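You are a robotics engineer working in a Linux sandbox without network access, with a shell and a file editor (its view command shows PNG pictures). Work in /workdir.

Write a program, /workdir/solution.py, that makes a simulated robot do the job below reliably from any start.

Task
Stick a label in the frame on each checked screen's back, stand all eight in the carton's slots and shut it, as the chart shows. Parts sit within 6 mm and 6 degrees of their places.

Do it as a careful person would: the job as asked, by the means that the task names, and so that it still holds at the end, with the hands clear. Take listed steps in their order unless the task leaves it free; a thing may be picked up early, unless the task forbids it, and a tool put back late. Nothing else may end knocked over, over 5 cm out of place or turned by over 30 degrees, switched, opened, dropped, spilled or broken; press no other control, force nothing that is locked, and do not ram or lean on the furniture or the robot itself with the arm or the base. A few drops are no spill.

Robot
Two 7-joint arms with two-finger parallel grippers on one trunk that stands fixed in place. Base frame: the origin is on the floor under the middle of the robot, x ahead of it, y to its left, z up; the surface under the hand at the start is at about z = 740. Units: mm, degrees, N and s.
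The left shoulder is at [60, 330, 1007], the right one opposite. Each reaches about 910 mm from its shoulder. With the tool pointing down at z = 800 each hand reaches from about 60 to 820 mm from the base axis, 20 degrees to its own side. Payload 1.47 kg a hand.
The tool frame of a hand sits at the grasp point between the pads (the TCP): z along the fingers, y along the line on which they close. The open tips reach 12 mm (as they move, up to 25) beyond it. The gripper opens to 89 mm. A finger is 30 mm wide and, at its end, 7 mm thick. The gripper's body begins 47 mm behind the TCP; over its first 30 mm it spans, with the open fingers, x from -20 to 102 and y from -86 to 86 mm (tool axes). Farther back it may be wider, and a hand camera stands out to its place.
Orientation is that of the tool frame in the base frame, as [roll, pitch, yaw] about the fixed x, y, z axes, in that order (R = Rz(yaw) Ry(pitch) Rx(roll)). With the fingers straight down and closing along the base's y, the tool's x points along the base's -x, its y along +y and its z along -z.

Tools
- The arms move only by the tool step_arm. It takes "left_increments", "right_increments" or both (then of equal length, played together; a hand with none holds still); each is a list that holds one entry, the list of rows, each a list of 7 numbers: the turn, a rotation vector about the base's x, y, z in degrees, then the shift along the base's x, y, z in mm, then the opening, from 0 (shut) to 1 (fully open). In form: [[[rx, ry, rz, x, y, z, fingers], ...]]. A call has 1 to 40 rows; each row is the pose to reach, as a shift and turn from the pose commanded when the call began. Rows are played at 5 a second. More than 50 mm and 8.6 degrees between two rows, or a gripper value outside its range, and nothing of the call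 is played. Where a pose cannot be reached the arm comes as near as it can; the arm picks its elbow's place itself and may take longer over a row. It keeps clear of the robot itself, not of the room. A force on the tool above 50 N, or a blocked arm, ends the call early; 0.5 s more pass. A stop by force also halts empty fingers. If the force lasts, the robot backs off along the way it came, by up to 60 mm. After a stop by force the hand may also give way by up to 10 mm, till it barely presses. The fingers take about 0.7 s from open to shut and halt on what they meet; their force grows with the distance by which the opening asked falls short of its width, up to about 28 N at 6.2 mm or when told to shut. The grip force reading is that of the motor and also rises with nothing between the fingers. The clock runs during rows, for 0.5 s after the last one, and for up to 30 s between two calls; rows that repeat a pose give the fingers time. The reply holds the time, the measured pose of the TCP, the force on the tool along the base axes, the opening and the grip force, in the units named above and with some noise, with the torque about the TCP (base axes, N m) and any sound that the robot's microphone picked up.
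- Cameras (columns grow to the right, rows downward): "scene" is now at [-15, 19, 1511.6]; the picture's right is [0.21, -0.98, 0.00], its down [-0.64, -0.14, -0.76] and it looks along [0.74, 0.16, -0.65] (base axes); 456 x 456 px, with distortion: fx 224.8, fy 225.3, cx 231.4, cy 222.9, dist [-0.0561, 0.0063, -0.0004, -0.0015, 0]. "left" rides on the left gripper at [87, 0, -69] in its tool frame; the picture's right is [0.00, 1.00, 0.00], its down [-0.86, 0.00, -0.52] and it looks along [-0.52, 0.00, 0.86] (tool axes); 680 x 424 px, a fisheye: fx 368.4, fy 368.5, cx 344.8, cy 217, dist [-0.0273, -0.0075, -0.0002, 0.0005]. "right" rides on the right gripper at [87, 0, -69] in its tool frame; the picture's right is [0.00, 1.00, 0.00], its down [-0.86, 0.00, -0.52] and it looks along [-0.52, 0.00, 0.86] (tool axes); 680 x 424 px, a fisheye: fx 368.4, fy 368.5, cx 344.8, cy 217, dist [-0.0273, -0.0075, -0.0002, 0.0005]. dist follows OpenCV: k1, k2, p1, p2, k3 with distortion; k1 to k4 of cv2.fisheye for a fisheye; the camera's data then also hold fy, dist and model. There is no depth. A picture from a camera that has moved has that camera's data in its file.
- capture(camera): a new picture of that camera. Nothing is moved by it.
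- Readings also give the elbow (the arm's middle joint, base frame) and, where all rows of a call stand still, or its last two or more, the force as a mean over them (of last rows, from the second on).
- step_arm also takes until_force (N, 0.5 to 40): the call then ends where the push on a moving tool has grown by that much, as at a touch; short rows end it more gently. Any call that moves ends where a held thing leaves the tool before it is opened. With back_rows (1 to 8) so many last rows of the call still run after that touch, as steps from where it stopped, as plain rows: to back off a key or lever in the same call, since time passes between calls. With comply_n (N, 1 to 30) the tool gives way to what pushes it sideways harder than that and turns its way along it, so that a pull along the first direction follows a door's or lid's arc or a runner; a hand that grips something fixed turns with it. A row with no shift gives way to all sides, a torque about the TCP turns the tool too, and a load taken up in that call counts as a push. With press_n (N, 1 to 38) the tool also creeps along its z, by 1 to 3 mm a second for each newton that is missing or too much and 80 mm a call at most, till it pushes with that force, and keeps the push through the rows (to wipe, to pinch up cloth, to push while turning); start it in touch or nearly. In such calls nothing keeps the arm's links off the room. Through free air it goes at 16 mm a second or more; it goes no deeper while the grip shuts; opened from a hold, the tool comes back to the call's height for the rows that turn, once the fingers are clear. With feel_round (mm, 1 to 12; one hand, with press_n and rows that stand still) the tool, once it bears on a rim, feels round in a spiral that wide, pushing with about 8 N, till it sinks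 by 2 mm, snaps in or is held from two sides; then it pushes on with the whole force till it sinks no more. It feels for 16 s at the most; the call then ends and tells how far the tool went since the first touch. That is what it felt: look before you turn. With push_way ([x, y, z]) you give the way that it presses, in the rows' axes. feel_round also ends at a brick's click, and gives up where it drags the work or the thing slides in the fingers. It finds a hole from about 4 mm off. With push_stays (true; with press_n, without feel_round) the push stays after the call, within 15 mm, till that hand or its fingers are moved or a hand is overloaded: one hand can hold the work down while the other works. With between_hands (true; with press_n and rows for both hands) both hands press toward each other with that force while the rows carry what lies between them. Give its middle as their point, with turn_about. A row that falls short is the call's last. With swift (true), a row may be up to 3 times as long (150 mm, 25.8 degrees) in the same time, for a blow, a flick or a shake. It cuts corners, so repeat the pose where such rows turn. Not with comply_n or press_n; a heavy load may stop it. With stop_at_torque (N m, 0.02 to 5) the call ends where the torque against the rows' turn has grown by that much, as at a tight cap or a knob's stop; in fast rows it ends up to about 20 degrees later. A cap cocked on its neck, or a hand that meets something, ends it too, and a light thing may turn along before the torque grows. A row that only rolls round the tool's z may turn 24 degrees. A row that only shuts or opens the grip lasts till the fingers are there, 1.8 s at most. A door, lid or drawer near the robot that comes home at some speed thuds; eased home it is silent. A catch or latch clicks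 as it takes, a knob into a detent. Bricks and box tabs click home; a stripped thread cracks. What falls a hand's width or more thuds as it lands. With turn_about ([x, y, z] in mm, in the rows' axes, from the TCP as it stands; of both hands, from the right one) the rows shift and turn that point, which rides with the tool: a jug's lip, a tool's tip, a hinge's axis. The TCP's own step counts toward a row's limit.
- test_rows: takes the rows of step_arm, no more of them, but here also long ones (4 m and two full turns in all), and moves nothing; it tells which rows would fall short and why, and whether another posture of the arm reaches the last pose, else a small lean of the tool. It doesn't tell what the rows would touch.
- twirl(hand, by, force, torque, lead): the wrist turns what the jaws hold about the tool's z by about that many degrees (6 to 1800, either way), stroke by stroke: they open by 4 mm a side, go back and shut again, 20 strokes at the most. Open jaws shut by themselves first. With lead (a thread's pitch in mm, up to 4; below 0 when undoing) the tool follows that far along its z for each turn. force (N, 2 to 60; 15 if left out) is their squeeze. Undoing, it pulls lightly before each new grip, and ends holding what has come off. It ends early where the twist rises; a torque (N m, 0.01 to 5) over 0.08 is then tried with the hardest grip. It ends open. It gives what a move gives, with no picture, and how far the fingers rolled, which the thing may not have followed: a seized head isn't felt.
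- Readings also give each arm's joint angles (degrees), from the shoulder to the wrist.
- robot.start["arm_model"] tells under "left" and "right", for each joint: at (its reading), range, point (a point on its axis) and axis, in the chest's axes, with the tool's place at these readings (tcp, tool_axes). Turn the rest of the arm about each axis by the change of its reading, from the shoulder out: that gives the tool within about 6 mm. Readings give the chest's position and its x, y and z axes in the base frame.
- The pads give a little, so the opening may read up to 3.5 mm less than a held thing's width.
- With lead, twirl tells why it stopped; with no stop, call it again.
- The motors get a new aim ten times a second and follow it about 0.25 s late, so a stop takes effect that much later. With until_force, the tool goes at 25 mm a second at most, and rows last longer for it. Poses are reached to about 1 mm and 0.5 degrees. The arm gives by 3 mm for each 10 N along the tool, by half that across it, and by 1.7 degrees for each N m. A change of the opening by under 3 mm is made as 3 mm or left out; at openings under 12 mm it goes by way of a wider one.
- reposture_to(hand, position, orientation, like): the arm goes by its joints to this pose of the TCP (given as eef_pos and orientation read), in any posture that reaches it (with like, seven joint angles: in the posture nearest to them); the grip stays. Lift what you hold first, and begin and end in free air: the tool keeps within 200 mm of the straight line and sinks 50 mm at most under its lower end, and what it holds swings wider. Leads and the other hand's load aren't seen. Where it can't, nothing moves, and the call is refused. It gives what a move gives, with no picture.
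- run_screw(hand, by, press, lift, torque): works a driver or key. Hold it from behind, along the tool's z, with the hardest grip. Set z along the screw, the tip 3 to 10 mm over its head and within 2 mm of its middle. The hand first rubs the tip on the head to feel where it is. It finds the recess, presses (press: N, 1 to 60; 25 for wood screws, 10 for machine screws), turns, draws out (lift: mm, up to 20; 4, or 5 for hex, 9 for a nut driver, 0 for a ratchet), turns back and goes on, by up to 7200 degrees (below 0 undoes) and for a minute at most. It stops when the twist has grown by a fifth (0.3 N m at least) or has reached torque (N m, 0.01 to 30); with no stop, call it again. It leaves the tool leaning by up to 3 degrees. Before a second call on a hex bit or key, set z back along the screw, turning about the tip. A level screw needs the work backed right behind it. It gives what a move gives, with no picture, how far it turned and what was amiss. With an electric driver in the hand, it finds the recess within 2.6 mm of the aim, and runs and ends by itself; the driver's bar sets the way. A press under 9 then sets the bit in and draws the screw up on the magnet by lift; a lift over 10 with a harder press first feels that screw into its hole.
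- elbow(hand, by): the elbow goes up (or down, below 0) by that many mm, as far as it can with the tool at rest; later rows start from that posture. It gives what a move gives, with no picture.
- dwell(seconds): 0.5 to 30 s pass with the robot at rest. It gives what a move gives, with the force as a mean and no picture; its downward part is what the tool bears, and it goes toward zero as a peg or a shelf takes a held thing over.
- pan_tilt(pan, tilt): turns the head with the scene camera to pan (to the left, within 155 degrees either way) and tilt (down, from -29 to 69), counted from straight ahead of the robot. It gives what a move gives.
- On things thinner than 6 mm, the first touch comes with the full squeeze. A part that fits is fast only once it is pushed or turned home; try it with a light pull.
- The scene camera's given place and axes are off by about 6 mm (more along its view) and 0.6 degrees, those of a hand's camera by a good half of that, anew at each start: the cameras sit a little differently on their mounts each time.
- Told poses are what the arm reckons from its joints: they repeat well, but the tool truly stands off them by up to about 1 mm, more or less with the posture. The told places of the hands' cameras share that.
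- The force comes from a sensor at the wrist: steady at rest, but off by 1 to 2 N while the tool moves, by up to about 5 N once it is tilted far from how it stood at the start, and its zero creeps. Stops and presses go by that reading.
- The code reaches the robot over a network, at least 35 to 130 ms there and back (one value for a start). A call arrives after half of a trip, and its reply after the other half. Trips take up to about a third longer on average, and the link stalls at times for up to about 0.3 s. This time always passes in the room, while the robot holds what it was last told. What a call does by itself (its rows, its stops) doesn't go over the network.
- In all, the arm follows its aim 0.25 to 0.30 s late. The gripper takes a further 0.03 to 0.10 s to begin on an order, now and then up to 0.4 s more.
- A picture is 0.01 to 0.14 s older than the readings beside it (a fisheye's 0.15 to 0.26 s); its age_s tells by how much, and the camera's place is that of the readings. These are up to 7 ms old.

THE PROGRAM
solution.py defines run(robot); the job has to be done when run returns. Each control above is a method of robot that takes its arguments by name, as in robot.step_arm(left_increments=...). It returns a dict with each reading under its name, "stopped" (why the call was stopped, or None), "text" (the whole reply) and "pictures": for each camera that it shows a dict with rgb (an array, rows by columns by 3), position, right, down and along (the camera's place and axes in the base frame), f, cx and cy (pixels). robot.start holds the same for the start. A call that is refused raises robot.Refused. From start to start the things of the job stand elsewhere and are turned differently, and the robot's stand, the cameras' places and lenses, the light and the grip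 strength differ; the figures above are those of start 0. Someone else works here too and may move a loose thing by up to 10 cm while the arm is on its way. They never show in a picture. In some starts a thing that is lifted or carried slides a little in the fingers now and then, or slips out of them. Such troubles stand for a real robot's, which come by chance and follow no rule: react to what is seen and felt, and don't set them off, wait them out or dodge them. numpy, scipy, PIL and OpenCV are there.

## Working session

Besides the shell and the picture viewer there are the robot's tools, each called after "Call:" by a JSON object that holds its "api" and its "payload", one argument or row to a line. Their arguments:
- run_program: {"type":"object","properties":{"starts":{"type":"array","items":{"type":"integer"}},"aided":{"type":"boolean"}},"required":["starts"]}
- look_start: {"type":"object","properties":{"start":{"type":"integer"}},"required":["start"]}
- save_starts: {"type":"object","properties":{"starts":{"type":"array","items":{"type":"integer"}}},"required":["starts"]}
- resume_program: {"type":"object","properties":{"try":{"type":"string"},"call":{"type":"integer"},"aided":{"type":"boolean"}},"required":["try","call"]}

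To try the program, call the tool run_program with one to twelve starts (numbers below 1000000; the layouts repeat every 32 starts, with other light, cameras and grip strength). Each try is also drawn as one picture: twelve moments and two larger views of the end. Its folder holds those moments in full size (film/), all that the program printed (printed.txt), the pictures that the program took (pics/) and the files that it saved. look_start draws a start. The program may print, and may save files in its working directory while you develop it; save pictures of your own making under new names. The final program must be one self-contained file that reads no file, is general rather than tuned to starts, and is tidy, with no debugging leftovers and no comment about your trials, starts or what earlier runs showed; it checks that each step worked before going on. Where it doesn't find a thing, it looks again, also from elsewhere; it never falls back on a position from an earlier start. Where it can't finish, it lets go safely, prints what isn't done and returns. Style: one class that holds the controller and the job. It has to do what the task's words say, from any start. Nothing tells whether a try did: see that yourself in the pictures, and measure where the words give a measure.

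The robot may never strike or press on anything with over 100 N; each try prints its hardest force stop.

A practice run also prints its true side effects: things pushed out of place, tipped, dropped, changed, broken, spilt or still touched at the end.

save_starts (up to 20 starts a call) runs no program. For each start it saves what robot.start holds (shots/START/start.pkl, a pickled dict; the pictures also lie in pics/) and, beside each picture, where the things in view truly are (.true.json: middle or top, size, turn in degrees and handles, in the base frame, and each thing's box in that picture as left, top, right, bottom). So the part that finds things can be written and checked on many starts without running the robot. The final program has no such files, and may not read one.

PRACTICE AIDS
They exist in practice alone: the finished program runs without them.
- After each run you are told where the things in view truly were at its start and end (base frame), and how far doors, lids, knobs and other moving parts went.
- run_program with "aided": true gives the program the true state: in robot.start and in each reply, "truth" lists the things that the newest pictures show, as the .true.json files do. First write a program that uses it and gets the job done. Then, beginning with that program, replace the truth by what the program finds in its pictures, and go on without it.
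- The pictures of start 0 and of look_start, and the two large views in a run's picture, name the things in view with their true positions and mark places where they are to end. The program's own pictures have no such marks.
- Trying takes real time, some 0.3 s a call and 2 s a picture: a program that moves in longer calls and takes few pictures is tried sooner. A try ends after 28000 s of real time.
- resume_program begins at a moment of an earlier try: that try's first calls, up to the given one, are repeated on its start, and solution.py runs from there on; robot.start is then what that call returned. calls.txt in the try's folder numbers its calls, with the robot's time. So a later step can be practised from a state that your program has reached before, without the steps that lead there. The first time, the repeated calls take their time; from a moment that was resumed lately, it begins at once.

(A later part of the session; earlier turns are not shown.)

```bash
cd /workdir/dev; cat job.py
```

```text
def axes_of(z, x):
    """Orientation with the given z axis and its x axis as near as can be to x."""
    z = vec(*z) / np.linalg.norm(z)
    x = vec(*x) - z * (vec(*x) @ z)
    x /= np.linalg.norm(x)
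    return np.column_stack([x, np.cross(z, x), z])


def yaw_of(m):
    return np.degrees(np.arctan2(m[1, 0], m[0, 0]))


def flat(m):
    """The part of a transform that lies in its xy plane."""
    return pose((m[0, 3], m[1, 3], 0), turn(Z, yaw_of(m)))


def pitched(deg):
    """Tool pointing ahead and deg degrees down, fingers one above the other, camera on the left."""
    return axes_of((cos(deg), 0, -sin(deg)), Y)


def finger_model(width):
    """Outline of the wide open fingers as the hand's own camera sees them (tool frame)."""
    parts = []
    for s in (1, -1):
        inner, outer = s * width / 2, s * (width / 2 + 7.5)
        parts += [edge((15, inner + 2.2 * s, 12), (15, outer - 0.8 * s, 12), Z, 0.4),
                  edge((15, outer, 11), (15, outer, 2), s * Y, 0.8),
                  edge((12, inner, 12), (-12, inner, 12), -s * Y),
                  edge((-15, inner, 9), (-15, inner, -18), -s * Y, 2.5)]
    return np.concatenate(parts)


def carton_model():
    """Tops of the teeth between the slots, and the inner edges of the rim."""
    teeth = [moved(rectangle(15 * k, 60 * s, 2, 10, step=3, trim=0.8), pose((0, 0, -39)))
             for k in range(-3, 4) for s in (1, -1)]
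    rim = [edge((-60, 85.5 * s, -2), (60, 85.5 * s, -2), s * Y, 3) for s in (1, -1)]
    return np.concatenate(teeth + rim)


# The robot.
HANDS = ('left', 'right')
WIDE = 88.8                             # full opening
TIP = 22.8                              # shut fingertips beyond the TCP
LEFT_SHOULDER = vec(60, 330, 1007)
DOWN = axes_of(-Z, -X)
DOWN_ACROSS = axes_of(-Z, -Y)           # fingers closing along x, camera on the right
POSTURE_RACK = (10, 10, -10, 120, 0, 60, -95)
POSTURE_DISPENSER = (95, -45, -80, 150, -130, 40, 20)
POSTURE_LABELLING = (130, -45, -70, 140, -90, 65, 10)
LABELLING_AT = pose((430, -68, 930))    # where a screen is held, back up, between the hands

# The bench. Where to search for each fixture, from the middle of the blue mat.
BENCH_HEIGHT = 740
RACK_NEAR, DISPENSER_NEAR, CARTON_NEAR = (98, 280, 43), (75, -290, 75.5), (144, 0, 84)
COUNT = 8
RACK_PITCH, LABEL_PITCH, SLOT_PITCH = 30, 32, 15
SEAT = -43                              # middle of a seated screen, from the carton's hinges

# A screen's frame lies in the middle of its back: x away from the notch, y to its top edge.
STANDING = pose((-1.5, 0, 0), axes_of(-X, -Y))
FRAME = pose((0, 8.2, 0))
GRIP_ALONG, GRIP_DEPTH = 40, 13
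# A label's frame lies in its middle: x along its length, z out of its print.
LABEL_DEPTH = 8
LABEL_IN_HAND = pose((0, 0, TIP - LABEL_DEPTH + 20), axes_of(Y, Z))

BLUE = (0, 0, 1)
MAT = rectangle(0, 0, 49, 159, step=12, trim=20)
LABEL = rectangle(0, 0, 20, 11)
LABEL_ROW = np.concatenate([moved(LABEL[::2], pose((0, LABEL_PITCH * (k - 3.5), 0))) for k in range(COUNT)])
PRINT = np.stack(np.meshgrid(np.arange(-6, 19.1, 0.5), np.arange(-10, 10.1), [0]), -1)[:, :, 0]
PLATE = rectangle(0, 0, 77.5, 34, step=3)
SCREEN = np.concatenate([PLATE, rectangle(19, -16, 47, 6, -1, 4), rectangle(0, 8.2, 21.5, 12.7),
                         rectangle(0, 8.2, 22.7, 13.9, -1)])
SCREEN_TOP = np.concatenate([edge((-74, 34, 0), (74, 34, 0), -Y, 4), edge((-74, 37.5, -3), (74, 37.5, -3), Y, 4),
                             edge((77.5, 32, 0), (77.5, 5, 0), -X), edge((-77.5, 32, 0), (-77.5, 8, 0), X)])
RACK_ROW = np.concatenate([moved(SCREEN_TOP[SCREEN_TOP[:, 0, 1] > 18][::2],
                                 pose((RACK_PITCH * (k - 3.5), 0, 0)) @ STANDING) for k in range(COUNT)])
CARTON = carton_model()


class Packer:
    """Labels the screens, stands them in the carton and shuts it."""

    def __init__(self, robot):
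        self.robot = robot
        self.state = robot.start
        self.aim = {hand: self.tool(hand) for hand in HANDS}
        self.opening = {hand: WIDE for hand in HANDS}
        self.mount = {hand: np.eye(4) for hand in HANDS}    # corrections of the cameras' places
        self.mat = self.rack = self.dispenser = self.carton = None
        self.held = None                                    # the screen in the left tool's frame
        self.label_print = None
        self.packed = 0

    # ------------------------------------------------------------------ readings and motion

    def tool(self, hand):
        axes = Rotation.from_euler('xyz', self.state[hand + '_orientation'], degrees=True).as_matrix()
        return pose(self.state[hand + '_eef_pos'], axes)

    def width(self, hand):
        return self.state[hand + '_width']

    def force(self, hand):
        return vec(*self.state.get(hand + '_mean force', self.state[hand + '_wrist_force']))

    def look(self, camera):
        """A new picture, with the corrected pose of its camera."""
        cam = dict(self.robot.capture(camera=camera)['pictures'][camera])
        cam['pose'] = pose(cam['position'], np.column_stack([cam['right'], cam['down'], cam['along']]))
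        if camera in HANDS:
            tool = self.tool(camera)
            cam['pose'] = tool @ self.mount[camera] @ inv(tool) @ cam['pose']
        return cam

    def rows(self, hand, way, mm, deg):
        """(pose, opening) rows along a way of poses, openings and (pose, opening) pairs."""
        rows, here, opening = [], self.aim[hand], self.opening[hand]
        for stop in way:
            goal, opening = stop if isinstance(stop, tuple) else (stop, opening) if np.ndim(stop) else (here, stop)
            shift, swing = goal[:3, 3] - here[:3, 3], turn_between(here[:3, :3], goal[:3, :3])
            n = max(1, int(np.ceil(max(np.linalg.norm(shift) / mm, np.linalg.norm(swing) / deg))))
            rows += [(pose(here[:3, 3] + shift * k / n, turn(swing, k / n) @ here[:3, :3]), opening)
                     for k in range(1, n + 1)]
            here = goal
        return rows

    def move(self, left=(), right=(), mm=40, deg=8, rest=0, **options):
        """Send the hands along their ways. Returns why they were stopped, or None."""
        plan = {hand: self.rows(hand, way, mm, deg) for hand, way in zip(HANDS, (left, right)) if len(way)}
        length = max(map(len, plan.values())) + rest
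        for first in range(0, length, 40):
            calls = {}
            for hand, rows in plan.items():
                part = (rows + rows[-1:] * length)[first:min(first + 40, length)]
                origin = self.aim[hand]
                calls[hand + '_increments'] = [[
                    [*turn_between(origin[:3, :3], m[:3, :3]).tolist(), *(m - origin)[:3, 3].tolist(), gap / WIDE]
                    for m, gap in part]]
                self.aim[hand], self.opening[hand] = part[-1]
            self.state = self.robot.step_arm(**calls, **options)
            stopped = self.state['stopped']
            for hand in plan:
                miss = inv(self.aim[hand]) @ self.tool(hand)
                if np.linalg.norm(miss[:3, 3]) > 8 or np.linalg.norm(turn_between(np.eye(3), miss[:3, :3])) > 4:
                    stopped = stopped or f'the {hand} arm fell short'
            if stopped:
                for hand in plan:
                    self.aim[hand] = self.tool(hand)
                return stopped
        return None

    def go(self, **ways):
        """A move through free air, which has to arrive."""
        stopped = self.move(**ways)
        if stopped:
            raise RuntimeError(stopped)

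    def reposture(self, hand, goal, like):
        angles = Rotation.from_matrix(goal[:3, :3]).as_euler('xyz', degrees=True)
        self.state = self.robot.reposture_to(hand=hand, position=goal[:3, 3].tolist(), orientation=angles.tolist(),
                                             like=list(like))
        self.aim[hand] = self.tool(hand)

    # ------------------------------------------------------------------ finding the fixtures

    @staticmethod
    def mat_in(cam, near, span, step, yaws):
        """The pose of the blue mat in a picture, or None."""
        red, blue = channel(cam, (1, 0, 0)), channel(cam, BLUE)
        image = 255 * blue / (red + blue + 10)
        mat, on_edge = fit([(cam, image)], MAT, search(cam, image, MAT, near, span, step, yaws), (10, 10, 0, 0, 0, 4))
        return mat if share(on_edge) > 0.55 else None

    def find_mat(self):
        """Find the blue mat on the bench, which tells where to look for all else."""
        for camera, head in (('scene', None), ('left', None), ('right', None),
                             ('scene', (0, 50)), ('scene', (35, 45)), ('scene', (-35, 45))):
            if head:
                self.robot.pan_tilt(pan=head[0], tilt=head[1])
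            self.mat = self.mat_in(self.look(camera), pose((450, 0, BENCH_HEIGHT)), (240, 400, 0), 8, range(-30, 31, 5))
            if self.mat is not None:
                return
        raise RuntimeError('the blue mat is not to be seen')

    def survey(self, hand, near, model, colours):
        """Set a hand's camera right by its own fingers, then find a row of things with it."""
        inward = -np.sign(near[1])
        for view, span in (((-110, 60 * inward, 240), 12), ((-130, 100 * inward, 270), 12), ((-80, 0, 240), 60)):
            self.go(**{hand: [(self.mat @ pose(near) @ pose(view, DOWN), WIDE)]}, rest=2)
            self.mount[hand] = np.eye(4)
            cam, tool, fingers = self.look(hand), self.tool(hand), finger_model(self.width(hand))
            image = channel(cam)
            seen, on_edge = fit([(cam, image)], fingers, search(cam, image, fingers, tool, (10, 8, 12)),
                                (4, 4, 4, 0.4, 0.4, 0.4))
            if share(on_edge) < 0.8:
                continue
            self.mount[hand] = inv(seen) @ tool
            cam['pose'] = tool @ inv(seen) @ cam['pose']
            mat = self.mat_in(cam, self.mat, (30, 30, 0), 2, (-2, 0, 2))
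            if mat is not None:
                self.mat = mat
            image = channel(cam, colours)
            row = search(cam, image, model, self.mat @ pose(near), (span, span, 0), 1.5, range(-4, 5, 2))
            row, on_edge = fit([(cam, image)], model, row, (5, 5, 0, 0, 0, 2))
            if share(on_edge) > 0.5:
                return row
        raise RuntimeError(f'the {hand} hand does not find its stock')

    def find_carton(self):
        """Measure the carton afresh with the left camera, from above."""
        height = 140 if self.held is None else 140 + 120 * abs(self.held[2, 0])
        for view, span in (((-80, 10, height), 6), ((-60, 30, height + 20), 30), ((-90, 40, height + 70), 110)):
            self.go(left=[self.carton @ pose(view, DOWN_ACROSS)], rest=2)
            cam = self.look('left')
            image = channel(cam)
            carton = search(cam, image, CARTON, self.carton, (span, span, 0), 1 + span // 40, (-2, 0, 2))
            carton, on_edge = fit([(cam, image)], CARTON, carton, (5, 5, 0, 0, 0, 2), 3)
            if share(on_edge) > 0.25:
                self.carton = carton
                return cam
        raise RuntimeError('the carton is not to be seen')

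    # ------------------------------------------------------------------ picking

    def pick_label(self, k):
        """Take a label by the end that overhangs the dispenser, scooping from below."""
        near = self.dispenser @ pose((0, LABEL_PITCH * (k - 3.5), 0))

        def at(label, x, z):
            return label @ pose((x - 20, 0, z), pitched(45))

        self.reposture('right', at(near, 0, 130), POSTURE_DISPENSER)
        for height in (60, 80, 105):
            self.go(right=[(at(near, -13, height), 24)], rest=2)
            cam = self.look('right')
            image = channel(cam, BLUE)
            label = search(cam, image, LABEL, near, (12, 12, 0), 1, range(-12, 13, 4))
            label, on_edge = fit([(cam, image)], LABEL, label, (5, 5, 0, 0, 0, 5))
            if share(on_edge) < 0.7:
                continue
            self.label_print = pattern(cam, apply(label, PRINT))
            self.go(right=[at(label, -13, 50), at(label, -13, 18.3)], mm=10, rest=1)
            self.go(right=[at(label, -2.5, 18.3), at(label, 1.3, 38.5)], mm=4, rest=1)
            self.go(right=[0], rest=1)
            self.move(right=[at(label, 0, 130)], mm=15)
            if 0.15 < self.width('right') < 0.65:
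                return
        raise RuntimeError('a label could not be taken')

    def screen_grip(self, slot):
        """The left tool in a screen's frame, leaning as far as the arm needs to reach the slot."""
        for lean in range(0, 50, 5):
            axes = axes_of(-Y, X) @ turn(Y, lean)
            grip = pose(vec(GRIP_ALONG, 37.5 - GRIP_DEPTH, -1.5) - TIP * axes[:, 2], axes)
            tool = pose((0, 0, 90)) @ slot @ grip
            arm = tool[:3, 3] - LEFT_SHOULDER
            along = arm @ tool[:3, 2]
            if np.hypot(along - 247, np.linalg.norm(arm - along * tool[:3, 2]) - 76) < 630:
                break
        return grip

    def slot(self, k):
        """A screen's pose in the k-th slot from the back."""
        return self.carton @ pose((SLOT_PITCH * (3.5 - k), 0, SEAT)) @ STANDING

    def pick_screen(self, k):
        """Take the k-th screen from the front out of the rack, by its top edge."""
        place = self.rack @ pose((RACK_PITCH * (k - 3.5), 0, 0))
        grip = self.screen_grip(self.slot(k))
        self.reposture('left', self.rack @ pose((-40, 0, 217), DOWN_ACROSS), POSTURE_RACK)
        for view in ((-65, -10, 100), (-65, -10, 100), (-45, 0, 115), (-85, 0, 115)):
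            self.go(left=[(place @ pose(view, DOWN_ACROSS), 16)], rest=2)
            cam = self.look('left')
            image = channel(cam)
            screen = search(cam, image, SCREEN_TOP, place @ STANDING, (10, 0, 10))
            screen, on_edge = fit([(cam, image)], SCREEN_TOP, screen, (5, 0, 5, 1, 2, 0.3), 3)
            if share(on_edge) < 0.5:
                continue
            hold = screen @ grip
            self.go(left=[pose((0, 0, 45)) @ hold, pose((0, 0, 25)) @ hold], mm=25)
            if self.move(left=[hold], mm=5, until_force=5):
                self.go(left=[pose((0, 0, 60)) @ hold], mm=15)
                continue
            self.go(left=[0], rest=1)
            self.move(left=[pose((0, 0, 100)) @ hold], mm=15)
            if 2 < self.width('left') < 4:
                self.held = inv(grip)
                return
        raise RuntimeError('a screen could not be taken')

    # ------------------------------------------------------------------ labelling

    def present(self):
        """Bring the screen, back up, under the right hand."""
        self.reposture('right', LABELLING_AT @ pose((-10, 8, 105), pitched(45)), POSTURE_LABELLING)
        half_way = LABELLING_AT @ pose((20, 220, 25), turn(Z, 45) @ STANDING[:3, :3])
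        self.go(left=[m @ inv(self.held) for m in (half_way, pose((0, 50, 0)) @ LABELLING_AT, LABELLING_AT)])

    def face_off(self):
        """Put the right hand where each hand's camera sees what the other holds."""
        self.go(right=[self.aim['left'] @ pose((-15, 85, 38), axes_of(-Y, -Z))], rest=2)

    def inspect_screen(self):
        """Measure the held screen with the right camera. Returns the picture and the screen's pose."""
        cam = self.look('right')
        image = channel(cam, BLUE)
        screen = self.tool('left') @ self.held
        seen = search(cam, image, SCREEN, screen, (14, 14, 0), 1, range(-16, 17, 2))
        seen, on_edge = fit([(cam, image)], SCREEN, seen, (5, 5, 1.5, 1, 1, 3), 3)
        if share(on_edge) < 0.5:
            raise RuntimeError('the held screen is not to be seen')
        self.held = self.held @ flat(inv(screen) @ seen)
        return cam, seen

    def inspect_label(self):
        """Measure the held label with the left camera. Returns its offset from the usual grip."""
        usual = self.tool('right') @ LABEL_IN_HAND
        seen, score = match(self.look('left'), PRINT, self.label_print, usual, 7, 18)
        if score < 0.6:
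            raise RuntimeError('the held label is not to be seen')
        return inv(usual) @ seen

    def lay_label(self, frame, offset):
        """Set the label's far end down, let go, swing the near end down after it and press."""
        depth = LABEL_DEPTH - offset[0, 3]
        askew = LABEL_IN_HAND @ pose((offset[0, 3], 0, 0)) @ inv(offset) @ inv(LABEL_IN_HAND)

        def at(pitch, gap, slope, x=0, z=0):
            axes = pitched(pitch)
            end = vec(20 - 40 * cos(slope) + x, 0, 40 * sin(slope) + z)
            return frame @ pose(end + (depth - 23.2) * axes[:, 2] + gap / 2 * axes[:, 1], axes) @ askew, gap

        self.go(right=[at(45, 0, 45, z=25)])
        self.go(right=[at(45, 0, 45, z=0.3)], mm=6, rest=1)
        self.go(right=[14], rest=1)
        self.go(right=[at(45, 14, 30), at(45, 14, 24), at(45, 14, 17), at(60, 14, 16), at(70, 14, 14.5),
                       at(80, 14, 14, -0.5), at(90, 14, 14, -1)], mm=3, deg=5, rest=2)
        self.press(frame @ pose((-13, 0, 23.2), pitched(90)))

    def press(self, touch):
        """Push the right fingertips down, from a little above touch, till they bear firmly."""
        free, depth = self.force('right')[2], 1.0
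        while depth < 8:
            self.go(right=[pose((0, 0, -depth)) @ touch], mm=2, rest=3)
            missing = 5.5 - (self.force('right')[2] - free)
            if missing < 1:
                return
            depth += missing / 3
        raise RuntimeError('the label could not be pressed on')

    def stick_label(self):
        self.face_off()
        offset = self.inspect_label()
        _, screen = self.inspect_screen()
        self.lay_label(screen @ FRAME, offset)
        self.go(right=[pose((0, 0, 15)) @ self.aim['right']], mm=8)
        self.face_off()
        cam, screen = self.inspect_screen()
        label, score = match(cam, PRINT, self.label_print, screen @ FRAME, 8, 12)
        if score < 0.6:
            raise RuntimeError('the label is not on the screen')
        self.go(right=[pose((LABELLING_AT[0, 3], min(-200, self.carton[1, 3] - 280), 1020), pitched(90))])
        return inv(screen @ FRAME) @ label

    # ------------------------------------------------------------------ packing

    def stow_screen(self, k):
        """Stand the held screen in the k-th slot from the back."""
        self.go(left=[pose(((LABELLING_AT[0, 3] + self.carton[0, 3]) / 2 - 30, self.carton[1, 3] / 2 + 50, 1010),
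                           DOWN_ACROSS)])
        self.find_carton()
        seat = self.slot(k) @ inv(self.held)
        lowest = apply(seat, [(15, 0, TIP), (-15, 0, TIP)])[:, 2].min() - self.carton[2, 3]
        release = pose((0, 0, max(3, (-2 if k == 0 else -12) - lowest))) @ seat
        self.go(left=[pose((0, 0, 90)) @ seat], rest=1)
        if self.move(left=[release], mm=5, until_force=4):
            raise RuntimeError('the screen does not go into its slot')
        self.go(left=[9], rest=2)
        self.held = None
        self.go(left=[pose((0, 0, 45)) @ seat], mm=15)
        cam = self.find_carton()
        image = channel(cam)
        screen, on_edge = fit([(cam, image)], SCREEN_TOP, search(cam, image, SCREEN_TOP, self.slot(k), (4, 0, 4)),
                              (3, 0.3, 3, 1, 1, 0.3), 3)
        if share(on_edge) < 0.4:
            raise RuntimeError('the screen is not seated in its slot')

    def do_job(self):
        self.find_mat()
        self.rack = self.survey('left', RACK_NEAR, RACK_ROW, (1, 1, 1))
        self.carton = self.mat @ pose(CARTON_NEAR)
        self.dispenser = self.survey('right', DISPENSER_NEAR, LABEL_ROW, BLUE)
        self.go(left=[16], right=[24])
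        for k in range(COUNT):
            self.pick_label(k)
            self.pick_screen(k)
            self.present()
            self.stick_label()
            self.stow_screen(k)
            self.packed += 1


def run(robot):
    Packer(robot).do_job()
```

```bash
cd /workdir/dev; cat dbg.py; echo ------; cat mk2.sh; echo ------; cat x2.py; echo -----; cat vt.py; echo -----; cat show.py
```

```text
import pickle, traceback, time
np.set_printoptions(suppress=True, linewidth=200)
def six(m): return np.round(np.r_[m[:3, 3], Rotation.from_matrix(m[:3, :3]).as_rotvec(degrees=True)], 1)
def sx(m, idx=(0, 1, 2, 3, 4, 5)): return '[' + ' '.join(f'{a:g}' for a in six(m)[list(idx)] + 0.0) + ']'
LOG = open('log.txt', 'a', buffering=1)
def log(*a): print(*a, file=LOG)
_fit, _match = fit, match
NUM = [0]; LAST = {}
def fit(views, model, where, spread, reach=5.0):
    w, ok = _fit(views, model, where, spread, reach)
    name = next((k for k, v in globals().items() if v is model), 'other')
    NUM[0] += 1; LAST[name] = w, share(ok)
    pickle.dump(dict(cam=views[0][0], model=model, prior=where, pose=w, ok=ok), open(f'f{NUM[0]:03d}_{name}.pkl', 'wb'))
    log(f'  fit {NUM[0]} {name} {sx(w)} share {share(ok):.2f}')
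    return w, ok
def match(cam, points, shades, where, span, yaw):
    w, sc = _match(cam, points, shades, where, span, yaw)
    NUM[0] += 1; LAST['match'] = w, sc
    pickle.dump(dict(cam=cam, points=points, shades=shades, prior=where, pose=w), open(f'f{NUM[0]:03d}_match.pkl', 'wb'))
    log(f'  match {NUM[0]} {sx(inv(where) @ w)} score {sc:.2f}')
    return w, sc
class Dev(Packer):
    def things(s):
        T = s.state.get('truth') or []
        return T['things'] if isinstance(T, dict) else T
    def near(s, name, at):
        L = [t for t in s.things() if name in t['name']]
        if not L: return None
        t = min(L, key=lambda t: np.linalg.norm(vec(*t['centre']) - at[:3, 3]))
        return np.round(apply(inv(at), t['centre']), 1).tolist(), t.get('yaw'), t.get('tilt')
    def q(s, h): return [round(a) for a in s.state[h + '_joint angles']]
    def heard(s):
        return [l[:90] for l in s.state['text'].split('\n') if not l.startswith(('left', 'right', 'clock', 'chest', 'head'))]
    def move(s, left=(), right=(), **k):
        r = super().move(left, right, **k)
        if r or s.heard(): print(f"!! t={s.state['clock']:.0f}", traceback.extract_stack()[-3].name, (r or '')[:70], [h for h in s.heard() if not h.startswith('stopped')], s.width('left'), s.width('right'))
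        for h, w in zip(HANDS, (left, right)):
            if len(w): log(f"t={s.state['clock']:.1f} {h} {s.state[h + '_eef_pos']} err {sx(inv(s.aim[h]) @ s.tool(h))} F {s.force(h)} w {s.width(h)} q {s.q(h)}")
        return r
    def reposture(s, h, goal, like):
        super().reposture(h, goal, like)
        log(f"t={s.state['clock']:.1f} repost {h} {s.q(h)}")
        if s.heard(): print('!! repost', s.heard())
    def snap(s, cam, name):
        c = s.look(cam); c['tools'] = {h: s.tool(h) for h in HANDS}; c['carton'] = s.carton
        pickle.dump(c, open(f's_{name}.pkl', 'wb')); return c
    def inspect_label(s):
        s.off = super().inspect_label(); s.offsc = LAST['match'][1]; return s.off
    def lay_label(s, frame, offset):
        s.frame = frame
        super().lay_label(frame, offset)
    def stick_label(s):
        h0 = s.held
        e = super().stick_label()
        print(s.packed, f"t={s.state['clock']:.0f} lean {np.degrees(np.arcsin(abs(h0[2, 0]))):.0f} held {sx(inv(h0) @ s.held, (0, 1, 5))} inhand {sx(s.off, (0, 1, 5))} {s.offsc:.2f} -> label {sx(e, (0, 1, 5))} {LAST['match'][1]:.2f}")
        return e
def run(robot):
    Dev(robot).do_job()
------
#!/bin/bash
cd /workdir/dev; cat vis.py job.py "$@" > ../solution.py; python3 -c "import ast;ast.parse(open('../solution.py').read())"
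------
class Exp(Dev):
    def lay_label(self, frame, offset):
        depth = LABEL_DEPTH - offset[0, 3]
        askew = LABEL_IN_HAND @ pose((offset[0, 3], 0, 0)) @ inv(offset) @ inv(LABEL_IN_HAND)
        def at(pitch, gap, slope, x=0, z=0):
            axes = pitched(pitch)
            end = vec(20 - 40 * cos(slope) + x, 0, 40 * sin(slope) + z)
            return frame @ pose(end + (depth - 23.2) * axes[:, 2] + gap / 2 * axes[:, 1], axes) @ askew, gap
        out = []
        def st(tag, way, **k):
            self.go(right=way, rest=1, **{**dict(mm=3, deg=5), **k})
            c, _, t = self.near('label', frame)
            out.append(f"{tag}:t{t} far{c[0] + 20 * cos(t):.1f}/{c[2] - 20 * sin(t):.1f} F{self.force('right')[2]:.1f}")
            if self.packed < 2: self.snap('left', f'L{self.packed}_{len(out)}'); self.snap('right', f'R{self.packed}_{len(out)}')
        self.go(right=[at(45, 0, 45, z=25)])
        st('touch', [at(45, 0, 45, z=0.3)], mm=6)
        if self.packed % 2 == 0:
            st('open', [14]); st('30', [at(45, 14, 30)]); st('17', [at(45, 14, 24), at(45, 14, 17)]); st('b60', [at(60, 14, 16)]); st('b70', [at(70, 14, 14.5)])
            st('b80', [at(80, 14, 14, -.5)]); st('b90', [at(90, 14, 14, -1)])
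            self.press(frame @ pose((-13, 0, 23.2), pitched(90)))
        else:
            st('open', [at(45, 8, 45, z=0.3), at(45, 16, 45, z=0.3), at(45, 24, 45, z=.3)]); st('30', [at(45, 24, 37), at(45, 24, 30)]); st('b70', [at(70, 24, 27)]); st('b90', [at(90, 24, 24)])
            st('18', [at(90, 24, 18)]); st('14', [at(90, 24, 14, -1)])
            self.press(frame @ pose((-8, 0, 23.2), pitched(90)))
        print('   ', ' | '.join(out))
    def do_job(self):
        global COUNT
        COUNT = 6
        super().do_job()
def run(robot):
    Exp(robot).do_job()
-----
import sys; sys.path.insert(0,'/workdir/dev')
from vis import *
import pickle, glob
from PIL import Image, ImageDraw
def cam_of(p):
    c=dict(p); c['pose']=pose(p['position'],np.array([p['right'],p['down'],p['along']]).T); return c
def tool_of(r,h): return pose(r[h+'_eef_pos'],Rotation.from_euler('xyz',r[h+'_orientation'],degrees=True).as_matrix())
def start(i): return pickle.load(open(f'/workdir/shots/{i}/start.pkl','rb'))
def snap(run,name): return cam_of(pickle.load(open(glob.glob(f'/workdir/runs/{run}*/snap_{name}.pkl')[0],'rb')))
def draw(cam,items,box=None,s=2,g=0.7,pad=25):
    P=[project(cam,apply(w,m[:,0])) for m,w,*_ in items]
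    H,W=cam['rgb'].shape[:2]
    if box is None:
        A=np.concatenate(P); box=(max(0,int(A[:,0].min()-pad)),max(0,int(A[:,1].min()-pad)),min(W,int(A[:,0].max()+pad)),min(H,int(A[:,1].max()+pad)))
    im=Image.fromarray((255*(cam['rgb']/255.)**g).astype('uint8')).crop(box); im=im.resize((int(im.width*s),int(im.height*s)),Image.LANCZOS); d=ImageDraw.Draw(im)
    for uv,it in zip(P,items):
        ok=it[2] if len(it)>2 else np.ones(len(uv))
        for (u,v),o in zip(uv,ok):
            u,v=(u+.5-box[0])*s,(v+.5-box[1])*s
            d.ellipse([u-1,v-1,u+1,v+1],fill=(0,255,0) if o==1 else (255,0,0))
    return im.rotate(180) if cam['model']=='fisheye' else im
def stack(ims,cols=1,out='out'):
    ims=[Image.fromarray(i) if isinstance(i,np.ndarray) else i for i in ims]
    w=max(i.width for i in ims);h=max(i.height for i in ims)
    W=Image.new('RGB',(w*cols,h*((len(ims)+cols-1)//cols)))
    for i,m in enumerate(ims): W.paste(m,((i%cols)*w,(i//cols)*h))
    W.save(f'/workdir/pics/{out}.png')
def six(m): return np.round(np.r_[m[:3,3],Rotation.from_matrix(m[:3,:3]).as_rotvec(degrees=True)],2)
np.set_printoptions(suppress=True,linewidth=200)
def finger_model0(w,zt=12,a=15,t=7.5,b=15):
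    m=[]
    for s in (1,-1):
        i,o=s*w/2,s*(w/2+t)
        m+=[edge((a,i+s*2.2,zt),(a,o-s*.8,zt),Z,.4),edge((a,o,zt-1),(a,o,zt-10),s*Y,.8),edge((b-3,i,zt),(-b+3,i,zt),-s*Y,2),edge((-b,i,zt-3),(-b,i,zt-30),-s*Y,2.5)]
    return np.concatenate(m)
_off={}
def offset(st,h,zt=12):
    if (st,h) not in _off:
        s=start(st); c=cam_of(s['pictures'][h]); T=tool_of(s,h); im=channel(c)
        m=finger_model0(s[h+'_width'],zt); w=search(c,im,m,T,(8,7,10),1); w,ok=fit([(c,im)],m,w,(4,4,4,.4,.4,.4)); _off[st,h]=inv(T)@w
    return _off[st,h]
def fixed(c,T,off):
    c=dict(c); c['pose']=T@inv(off)@inv(T)@c['pose']; return c
def csnap(run,st,h,name):
    c=snap(f'{run}_start{st}',name); return fixed(c,tool_of(c['readings'],h),offset(st,h))
def cstart(st,h):
    s=start(st); return fixed(cam_of(s['pictures'][h]),tool_of(s,h),offset(st,h))
PAD={0:(460,150),1:(360,150),2:(410,50),6:(410,50),10:(410,50),3:(460,100),11:(460,100),4:(410,-50),5:(510,150),7:(410,100),8:(410,0),9:(460,50),15:(460,50),12:(360,100),13:(510,0),14:(410,150)}
def shifted(m,d):
    m=m.copy(); m[:,0]+=d; return m
def ortho(c,where,ur,vr,s,g=0.7):
    U,W=np.meshgrid(np.arange(ur[0],ur[1],1/s),np.arange(vr[0],vr[1],1/s))
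    m=project(c,apply(where,np.stack([U,W,0*U],-1))).astype('float32')
    im=cv2.remap(c['rgb'],m[...,0],m[...,1],cv2.INTER_CUBIC)
    im=Image.fromarray((255*(im/255.)**g).astype('uint8'));d=ImageDraw.Draw(im,'RGBA')
    for a in range(int(np.ceil(ur[0]/10))*10,int(ur[1]),10):
        d.line([((a-ur[0])*s,0),((a-ur[0])*s,im.height)],fill=(0,255,0,50));d.text(((a-ur[0])*s+1,0),str(a),fill=(255,255,0))
    for a in range(int(np.ceil(vr[0]/10))*10,int(vr[1]),10):
        d.line([(0,(a-vr[0])*s),(im.width,(a-vr[0])*s)],fill=(0,255,0,50));d.text((0,(a-vr[0])*s+1),str(a),fill=(255,255,0))
    return im
def F(run,n): return pickle.load(open(glob.glob(f'/workdir/runs/{run}/f{n:03d}_*.pkl')[0],'rb'))
exec(open('/workdir/dev/job.py').read())
-----
import sys; sys.path.insert(0,'/workdir/dev')
from vt import *
# usage: show.py cols width run:num ...
cols,W=int(sys.argv[1]),int(sys.argv[2]); ims=[]
for a in sys.argv[3:]:
    run,nums=a.split(':')
    for n in nums.split(','):
        f=glob.glob(f'/workdir/runs/{run}/f{int(n):03d}_*.pkl')[0]; d=pickle.load(open(f,'rb'))
        if 'model' in d: it=(d['model'],d['pose'],d['ok']); pad=25
        else: it=(rectangle(0,0,20,11),d['pose']); pad=45
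        P=project(d['cam'],apply(it[1],it[0][:,0])); ext=np.minimum(np.ptp(P,axis=0)+2*pad,(680,424))
        im=draw(d['cam'],[it],s=min(W/ext[0],W*.65/ext[1]),pad=pad); ImageDraw.Draw(im).text((3,3),run+' '+f.split('/')[-1][:-4],fill=(255,255,0)); ims.append(im)
stack(ims,cols)
```

```bash
cd /workdir/runs/024_start0; ls | head -80; cat printed.txt | head -30; grep -n "fit\|match" log.txt; tail -22 log.txt
```

```text
calls.txt
f001_MAT.pkl
f002_other.pkl
f003_MAT.pkl
f004_RACK_ROW.pkl
f005_other.pkl
f006_MAT.pkl
f007_LABEL_ROW.pkl
f008_LABEL.pkl
f009_SCREEN_TOP.pkl
f010_match.pkl
f011_SCREEN.pkl
f012_SCREEN.pkl
f013_match.pkl
f014_CARTON.pkl
f015_CARTON.pkl
f016_SCREEN_TOP.pkl
f017_LABEL.pkl
f018_SCREEN_TOP.pkl
f019_match.pkl
f020_SCREEN.pkl
f021_SCREEN.pkl
f022_match.pkl
f023_CARTON.pkl
film
film.png
log.txt
pics
printed.txt
s_L0_1.pkl
s_L0_2.pkl
s_L0_3.pkl
s_L0_4.pkl
s_L0_5.pkl
s_L0_6.pkl
s_L0_7.pkl
s_L0_8.pkl
s_L1_1.pkl
s_L1_2.pkl
s_L1_3.pkl
s_L1_4.pkl
s_L1_5.pkl
s_L1_6.pkl
s_L1_7.pkl
s_R0_1.pkl
s_R0_2.pkl
s_R0_3.pkl
s_R0_4.pkl
s_R0_5.pkl
s_R0_6.pkl
s_R0_7.pkl
s_R0_8.pkl
s_R1_1.pkl
s_R1_2.pkl
s_R1_3.pkl
s_R1_4.pkl
s_R1_5.pkl
s_R1_6.pkl
s_R1_7.pkl
solution.py
    touch:t45 far19.1/2.3 F0.2 | open:t41 far16.1/-0.7 F0.1 | 30:t35 far17.4/-0.1 F0.1 | 17:t20 far18.8/-0.4 F0.2 | b60:t20 far18.8/-0.4 F0.1 | b70:t18 far18.0/0.2 F0.1 | b80:t18 far19.0/-0.8 F1.9 | b90:t1 far21.0/0.1 F0.1
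0 t=67 lean 0 held [-0.3 -1.3 0.1] inhand [1.2 2.7 -1] 0.91 -> label [1.3 -0.2 0] 0.90
    touch:t45 far19.9/1.4 F0.0 | open:t44 far21.2/1.7 F-0.1 | 30:t31 far19.9/0.3 F-0.1 | b70:t28 far20.5/0.2 F-0.1 | b90:t23 far21.2/0.8 F-0.2 | 18:t20 far20.6/-0.2 F-0.1 | 14:t17 far19.9/-1.2 F2.3
1 t=145 lean 0 held [3 -1.5 0] inhand [1.7 1.1 1.5] 0.93 -> label [2.5 1.8 1] 0.92
!! t=154 do_job stopped in row 5 (left hand): the force on the tool changed by as much [] 2.9 23.6
Traceback (most recent call last):
  File "solution.py", line 692, in run
    Exp(robot).do_job()
    ~~~~~~~~~~~~~~~~~^^
  File "solution.py", line 690, in do_job
    super().do_job()
    ~~~~~~~~~~~~~~^^
  File "solution.py", line 596, in do_job
    self.stow_screen(k)
    ~~~~~~~~~~~~~~~~^^^
  File "solution.py", line 574, in stow_screen
    raise RuntimeError('the screen does not go into its slot')
RuntimeError: the screen does not go into its slot
1:  fit 1 MAT [467.8 151.5 740 0 0 0.1] share 1.00
3:  fit 2 other [452.8 371.3 1029.7 0.2 180 -0.1] share 0.98
4:  fit 3 MAT [460.4 150 740 0 0 0] share 0.91
5:  fit 4 RACK_ROW [560.1 428.6 783 0 0 0.1] share 0.84
7:  fit 5 other [424.3 -78.6 1054.3 -0.3 179.9 -0.5] share 1.00
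8:  fit 6 MAT [457 149.1 740 0 0 -0.2] share 0.84
9:  fit 7 LABEL_ROW [531.8 -139.8 815.5 0 0 -0.1] share 0.79
14:  fit 8 LABEL [538.9 -254.6 815.5 0 0 -0.3] share 0.96
21:  fit 9 SCREEN_TOP [453.3 429.5 783 69.2 -69.1 -69.5] share 0.79
29:  match 10 [1.2 2.7 0 0 0 -1] score 0.91
30:  fit 11 SCREEN [429 -69.4 930.6 0.2 0 -0.1] share 0.77
46:  fit 12 SCREEN [429.2 -69.6 930.7 0.2 -0.1 -0.2] share 0.87
47:  match 13 [1.3 -0.2 0 0 0 0] score 0.90
51:  fit 14 CARTON [606.1 150.8 824 0 0 -0.1] share 0.86
57:  fit 15 CARTON [606.5 150.4 824 0 0 0] share 0.78
58:  fit 16 SCREEN_TOP [656.3 148.8 781 69.4 -69 -69.2] share 0.96
61:  fit 17 LABEL [538.4 -222.1 815.5 0 0 -0.2] share 0.98
68:  fit 18 SCREEN_TOP [483.2 429.5 783 69.1 -69.1 -69.5] share 0.70
76:  match 19 [1.7 1.1 0 0 0 1.5] score 0.93
77:  fit 20 SCREEN [432.2 -67.5 931.5 -0.5 -0.1 -0.1] share 0.80
94:  fit 21 SCREEN [432.1 -67.3 931.4 0 0.4 -0.3] share 0.72
95:  match 22 [2.5 1.8 0 0 0 1] score 0.92
99:  fit 23 CARTON [606.4 150.7 824 0 0 -0.1] share 0.80
t=121.7 right [421.4, -59.0, 980.8] err [-0.1 0.9 0.5 0.2 0 0] F [-0.1  0.  -0.1] w 23.9 q [112, -35, -54, 143, -81, 66, 12]
t=123.5 right [414.7, -59.1, 971.4] err [-0.1 0.1 0.8 0.1 -0.1 -0.1] F [ 0.1 -0.1 -0.1] w 23.9 q [112, -34, -54, 144, -82, 65, 14]
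t=125.6 right [422.6, -58.8, 969.7] err [0.2 0.5 0.1 0.2 0.3 -0.2] F [ 0.   0.1 -0.1] w 23.9 q [121, -37, -66, 130, -57, 68, -9]
t=127.7 right [428.3, -59.2, 964.7] err [-0.1 0.6 -0.1 0.2 -0.1 0.3] F [ 0.1  0.  -0.2] w 23.9 q [134, -40, -81, 116, -41, 78, -22]
t=129.1 right [426.9, -59.1, 960.7] err [0 0.7 0 0.2 -0.1 0.2] F [-0.1 -0.1 -0.1] w 23.9 q [134, -40, -81, 116, -42, 78, -21]
t=130.6 right [425.0, -59.1, 958.9] err [0 0.6 -0.9 0 0 0.2] F [0.2 0.4 2.3] w 24.5 q [134, -40, -80, 117, -42, 77, -21]
t=133.3 right [424.5, -59.0, 954.7] err [0 0.3 -1 0.1 0.3 0] F [-0.59 -0.32  4.01] w 23.6 q [133, -42, -80, 118, -43, 76, -21]
t=134.7 right [424.2, -58.8, 954.4] err [0.2 0 -2 0.1 0.3 0] F [-0.78 -0.12  3.97] w 23.6 q [132, -42, -80, 118, -43, 76, -21]
t=136.2 right [424.4, -58.6, 953.5] err [0.4 0.2 -2.4 0 0.4 0] F [-1.11 -0.43  5.88] w 23.9 q [132, -42, -80, 119, -43, 76, -21]
t=137.6 right [424.5, -58.6, 953.6] err [0.4 0.3 -3.1 0 0.5 0] F [-1.21 -0.52  6.38] w 23.9 q [132, -42, -80, 119, -43, 76, -21]
t=139.1 right [424.5, -58.6, 953.6] err [0.4 0.3 -3.6 0 0.5 0] F [-1.22 -0.54  6.35] w 23.9 q [132, -42, -80, 119, -43, 76, -21]
t=140.5 right [424.6, -58.2, 953.0] err [0.8 0.4 -3.5 0 0.4 0] F [-1.42 -1.54  7.71] w 24.5 q [133, -42, -80, 119, -43, 75, -20]
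t=141.6 right [425.1, -59.4, 964.6] err [-0.4 0.9 -0.1 0.1 0.3 0.1] F [ 0.1 -0.1 -0.2] w 23.6 q [132, -41, -79, 117, -42, 77, -21]
t=143.0 right [455.6, -58.3, 1013.5] err [0.4 0.6 0 0.2 0.3 0.1] F [ 0.09 -0.32  0.24] w 23.6 q [136, -40, -80, 106, -40, 84, -26]
  fit 21 SCREEN [432.1 -67.3 931.4 0 0.4 -0.3] share 0.72
  match 22 [2.5 1.8 0 0 0 1] score 0.92
t=145.1 right [430.0, -199.9, 1020.5] err [0.1 0 -0.5 0.1 0.5 0] F [-0.5  0.  -0.2] w 23.6 q [105, -52, -60, 122, -43, 90, -32]
t=148.8 left [488.3, 126.8, 1010.6] err [-1.6 0 -0.6 0.1 -0.2 -0.3] F [ 0.3  0.  -0.8] w 2.9 q [17, -1, 8, 110, 0, 70, -64]
t=150.2 left [525.6, 162.4, 964.0] err [-2 0.9 0 0 -0.2 -0.2] F [ 0.71 -0.04 -0.83] w 2.9 q [15, 5, 6, 111, -1, 64, -69]
  fit 23 CARTON [606.4 150.7 824 0 0 -0.1] share 0.80
t=152.0 left [642.6, 115.3, 920.2] err [-1.6 1.3 -0.4 0 -0.3 -0.3] F [ 0.2 -0.1 -0.7] w 2.9 q [16, 32, 6, 81, -4, 68, -68]
t=153.6 left [643.1, 115.9, 907.3] err [0 0 0 0 0 0] F [-0.2  0.2  0.5] w 2.9 q [16, 33, 6, 82, -4, 66, -67]
```

```bash
cd /workdir/dev; cat e14.py; echo ------; cat e16.py; echo -----; cat clo.py
```

```text
def run(robot):
    c = X(robot)
    C = V(606, 150, 824)
    c.mv(left=[(None, None, 0)], right=[(None, None, 0)])
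    def flap(side, y, z):
        R = frame((0.35, -side * 0.4, -0.85), (-1, 0, 0))
        return tipat(C + V(-40, side * (87 + y), z), R)
    def arc(side):
        return [flap(side, 52, 12), flap(side, 30, 14), flap(side, 15, 22)] + [flap(side, -33 * cd(a) + 6.3, 33 * sd(a) + 4) for a in (90, 75, 60, 45, 30, 15, 5)]
    c.mv(left=[flap(1, 52, 120)], right=[((480, -30, 1000), DOWN), flap(-1, 52, 120)])
    c.mv(left=[flap(1, 52, 12)], right=[flap(-1, 52, 12)], mm=25)
    c.mv(left=arc(1), right=arc(-1), mm=8, hold=2); c.note('fold')
    print(c.q('left'), c.q('right'))
    c.mv(left=[flap(1, 0, 70), flap(1, 90, 110)], right=[flap(-1, 0, 70), (C + V(-130, -90, 110), RB(45))], hold=1); c.note('folded')
    H = C + V(68, 0, 1)
    def lid(a, r=90, y=62):
        t = np.clip((a - 30) / 130, 0, 1)
        R = aim(-90 + 20 * t, 50 - 35 * t, (0, 0, 1))
        return tipat(H + V(-r * cd(a), y, r * sd(a)), R)
    p, R, _ = lid(165, 85, 130)
    c.mv(left=[(V(C[0], C[1] + 220, 960), rot('z', 90) @ DOWN), (p + V(0, 0, 70), R), (p, R)]); print(c.q('left'))
    c.mv(left=[lid(165, 85)], mm=20, hold=2); c.note('behind'); print(c.q('left'))
    for a in (120, 90, 60, 45, 30, 20):
        c.mv(left=[lid(x) for x in np.arange(a + 30 if a > 50 else a + 10, a - 1, -5.)], hold=2); c.note(f'lid{a}')
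    print(c.q('left'))
    c.mv(left=[lid(x) for x in (30, 45, 60, 75, 90)], hold=2); c.note('back')
------
def run(robot):
    c = X(robot); c.grip = {'left': 0, 'right': 0}
    robot.pan_tilt(pan=0, tilt=-29); robot.capture(camera='scene'); c.snap('left', 'l')
    C = V(606, 150, 824); H = C + V(68, 0, 1)
    RLid = aim(-90, 50, (0, 0, 1))
    def lid(a): return tipat(H + V(-100, 62, 2.5 + 100 * np.tan(np.radians(a)) + 11 * cd(50) + 6.3 * sd(a)), RLid)
    def edge(x, z): return tipat(V(C[0] - 67.5 + x, C[1] - 45, z) - 6.3 * RB(45)[:, 1], RB(45))
    c.mv(left=[lid(11)], right=[edge(-30, 870), edge(-25, 833)], hold=2); c.note('a')
    for x in (-6, -3, 0, 2, 4, 6, 8):
        c.mv(right=[edge(x, 833)], mm=4, hold=3); c.note(f'x{x}')
    c.mv(right=[edge(-20, 833)], mm=4, hold=3); c.note('off')
-----
def aim(az, pitch, x):
    return frame((cd(az) * cd(pitch), sd(az) * cd(pitch), -sd(pitch)), x)
def tipat(p, R, g=0): return (p - 22.8 * R[:, 2], R, g)
class X(Ctl):
    def q(s, h): return [round(a) for a in s.last[h + '_joint angles']]
    def mv(s, **k):
        r = s.go(quiet=True, **k)
        if r or heard(s): print('!!', r, heard(s))
        return r
    def rep(s, h, p, R, like):
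        s.last = s.r.reposture_to(hand=h, position=[float(a) for a in p], orientation=[float(a) for a in Rot.from_matrix(R).as_euler('xyz', degrees=True)], like=[float(a) for a in like])
        s.cmd[h] = s.pose(h)
        if heard(s): print('!!', heard(s))
    def note(s, tag, cam='right'):
        s.snap(cam, tag)
        T = pickle.load(open(f'snap_{tag}.pkl', 'rb'))['truth']; T = T['things'] if isinstance(T, dict) else T
        print(tag, {t['name'][22:27]: t.get('now', t['centre']) for t in T if 'carton' in t['name']}, 'L', s.last.get('left_mean force'), 'R', s.last.get('right_mean force'))
```

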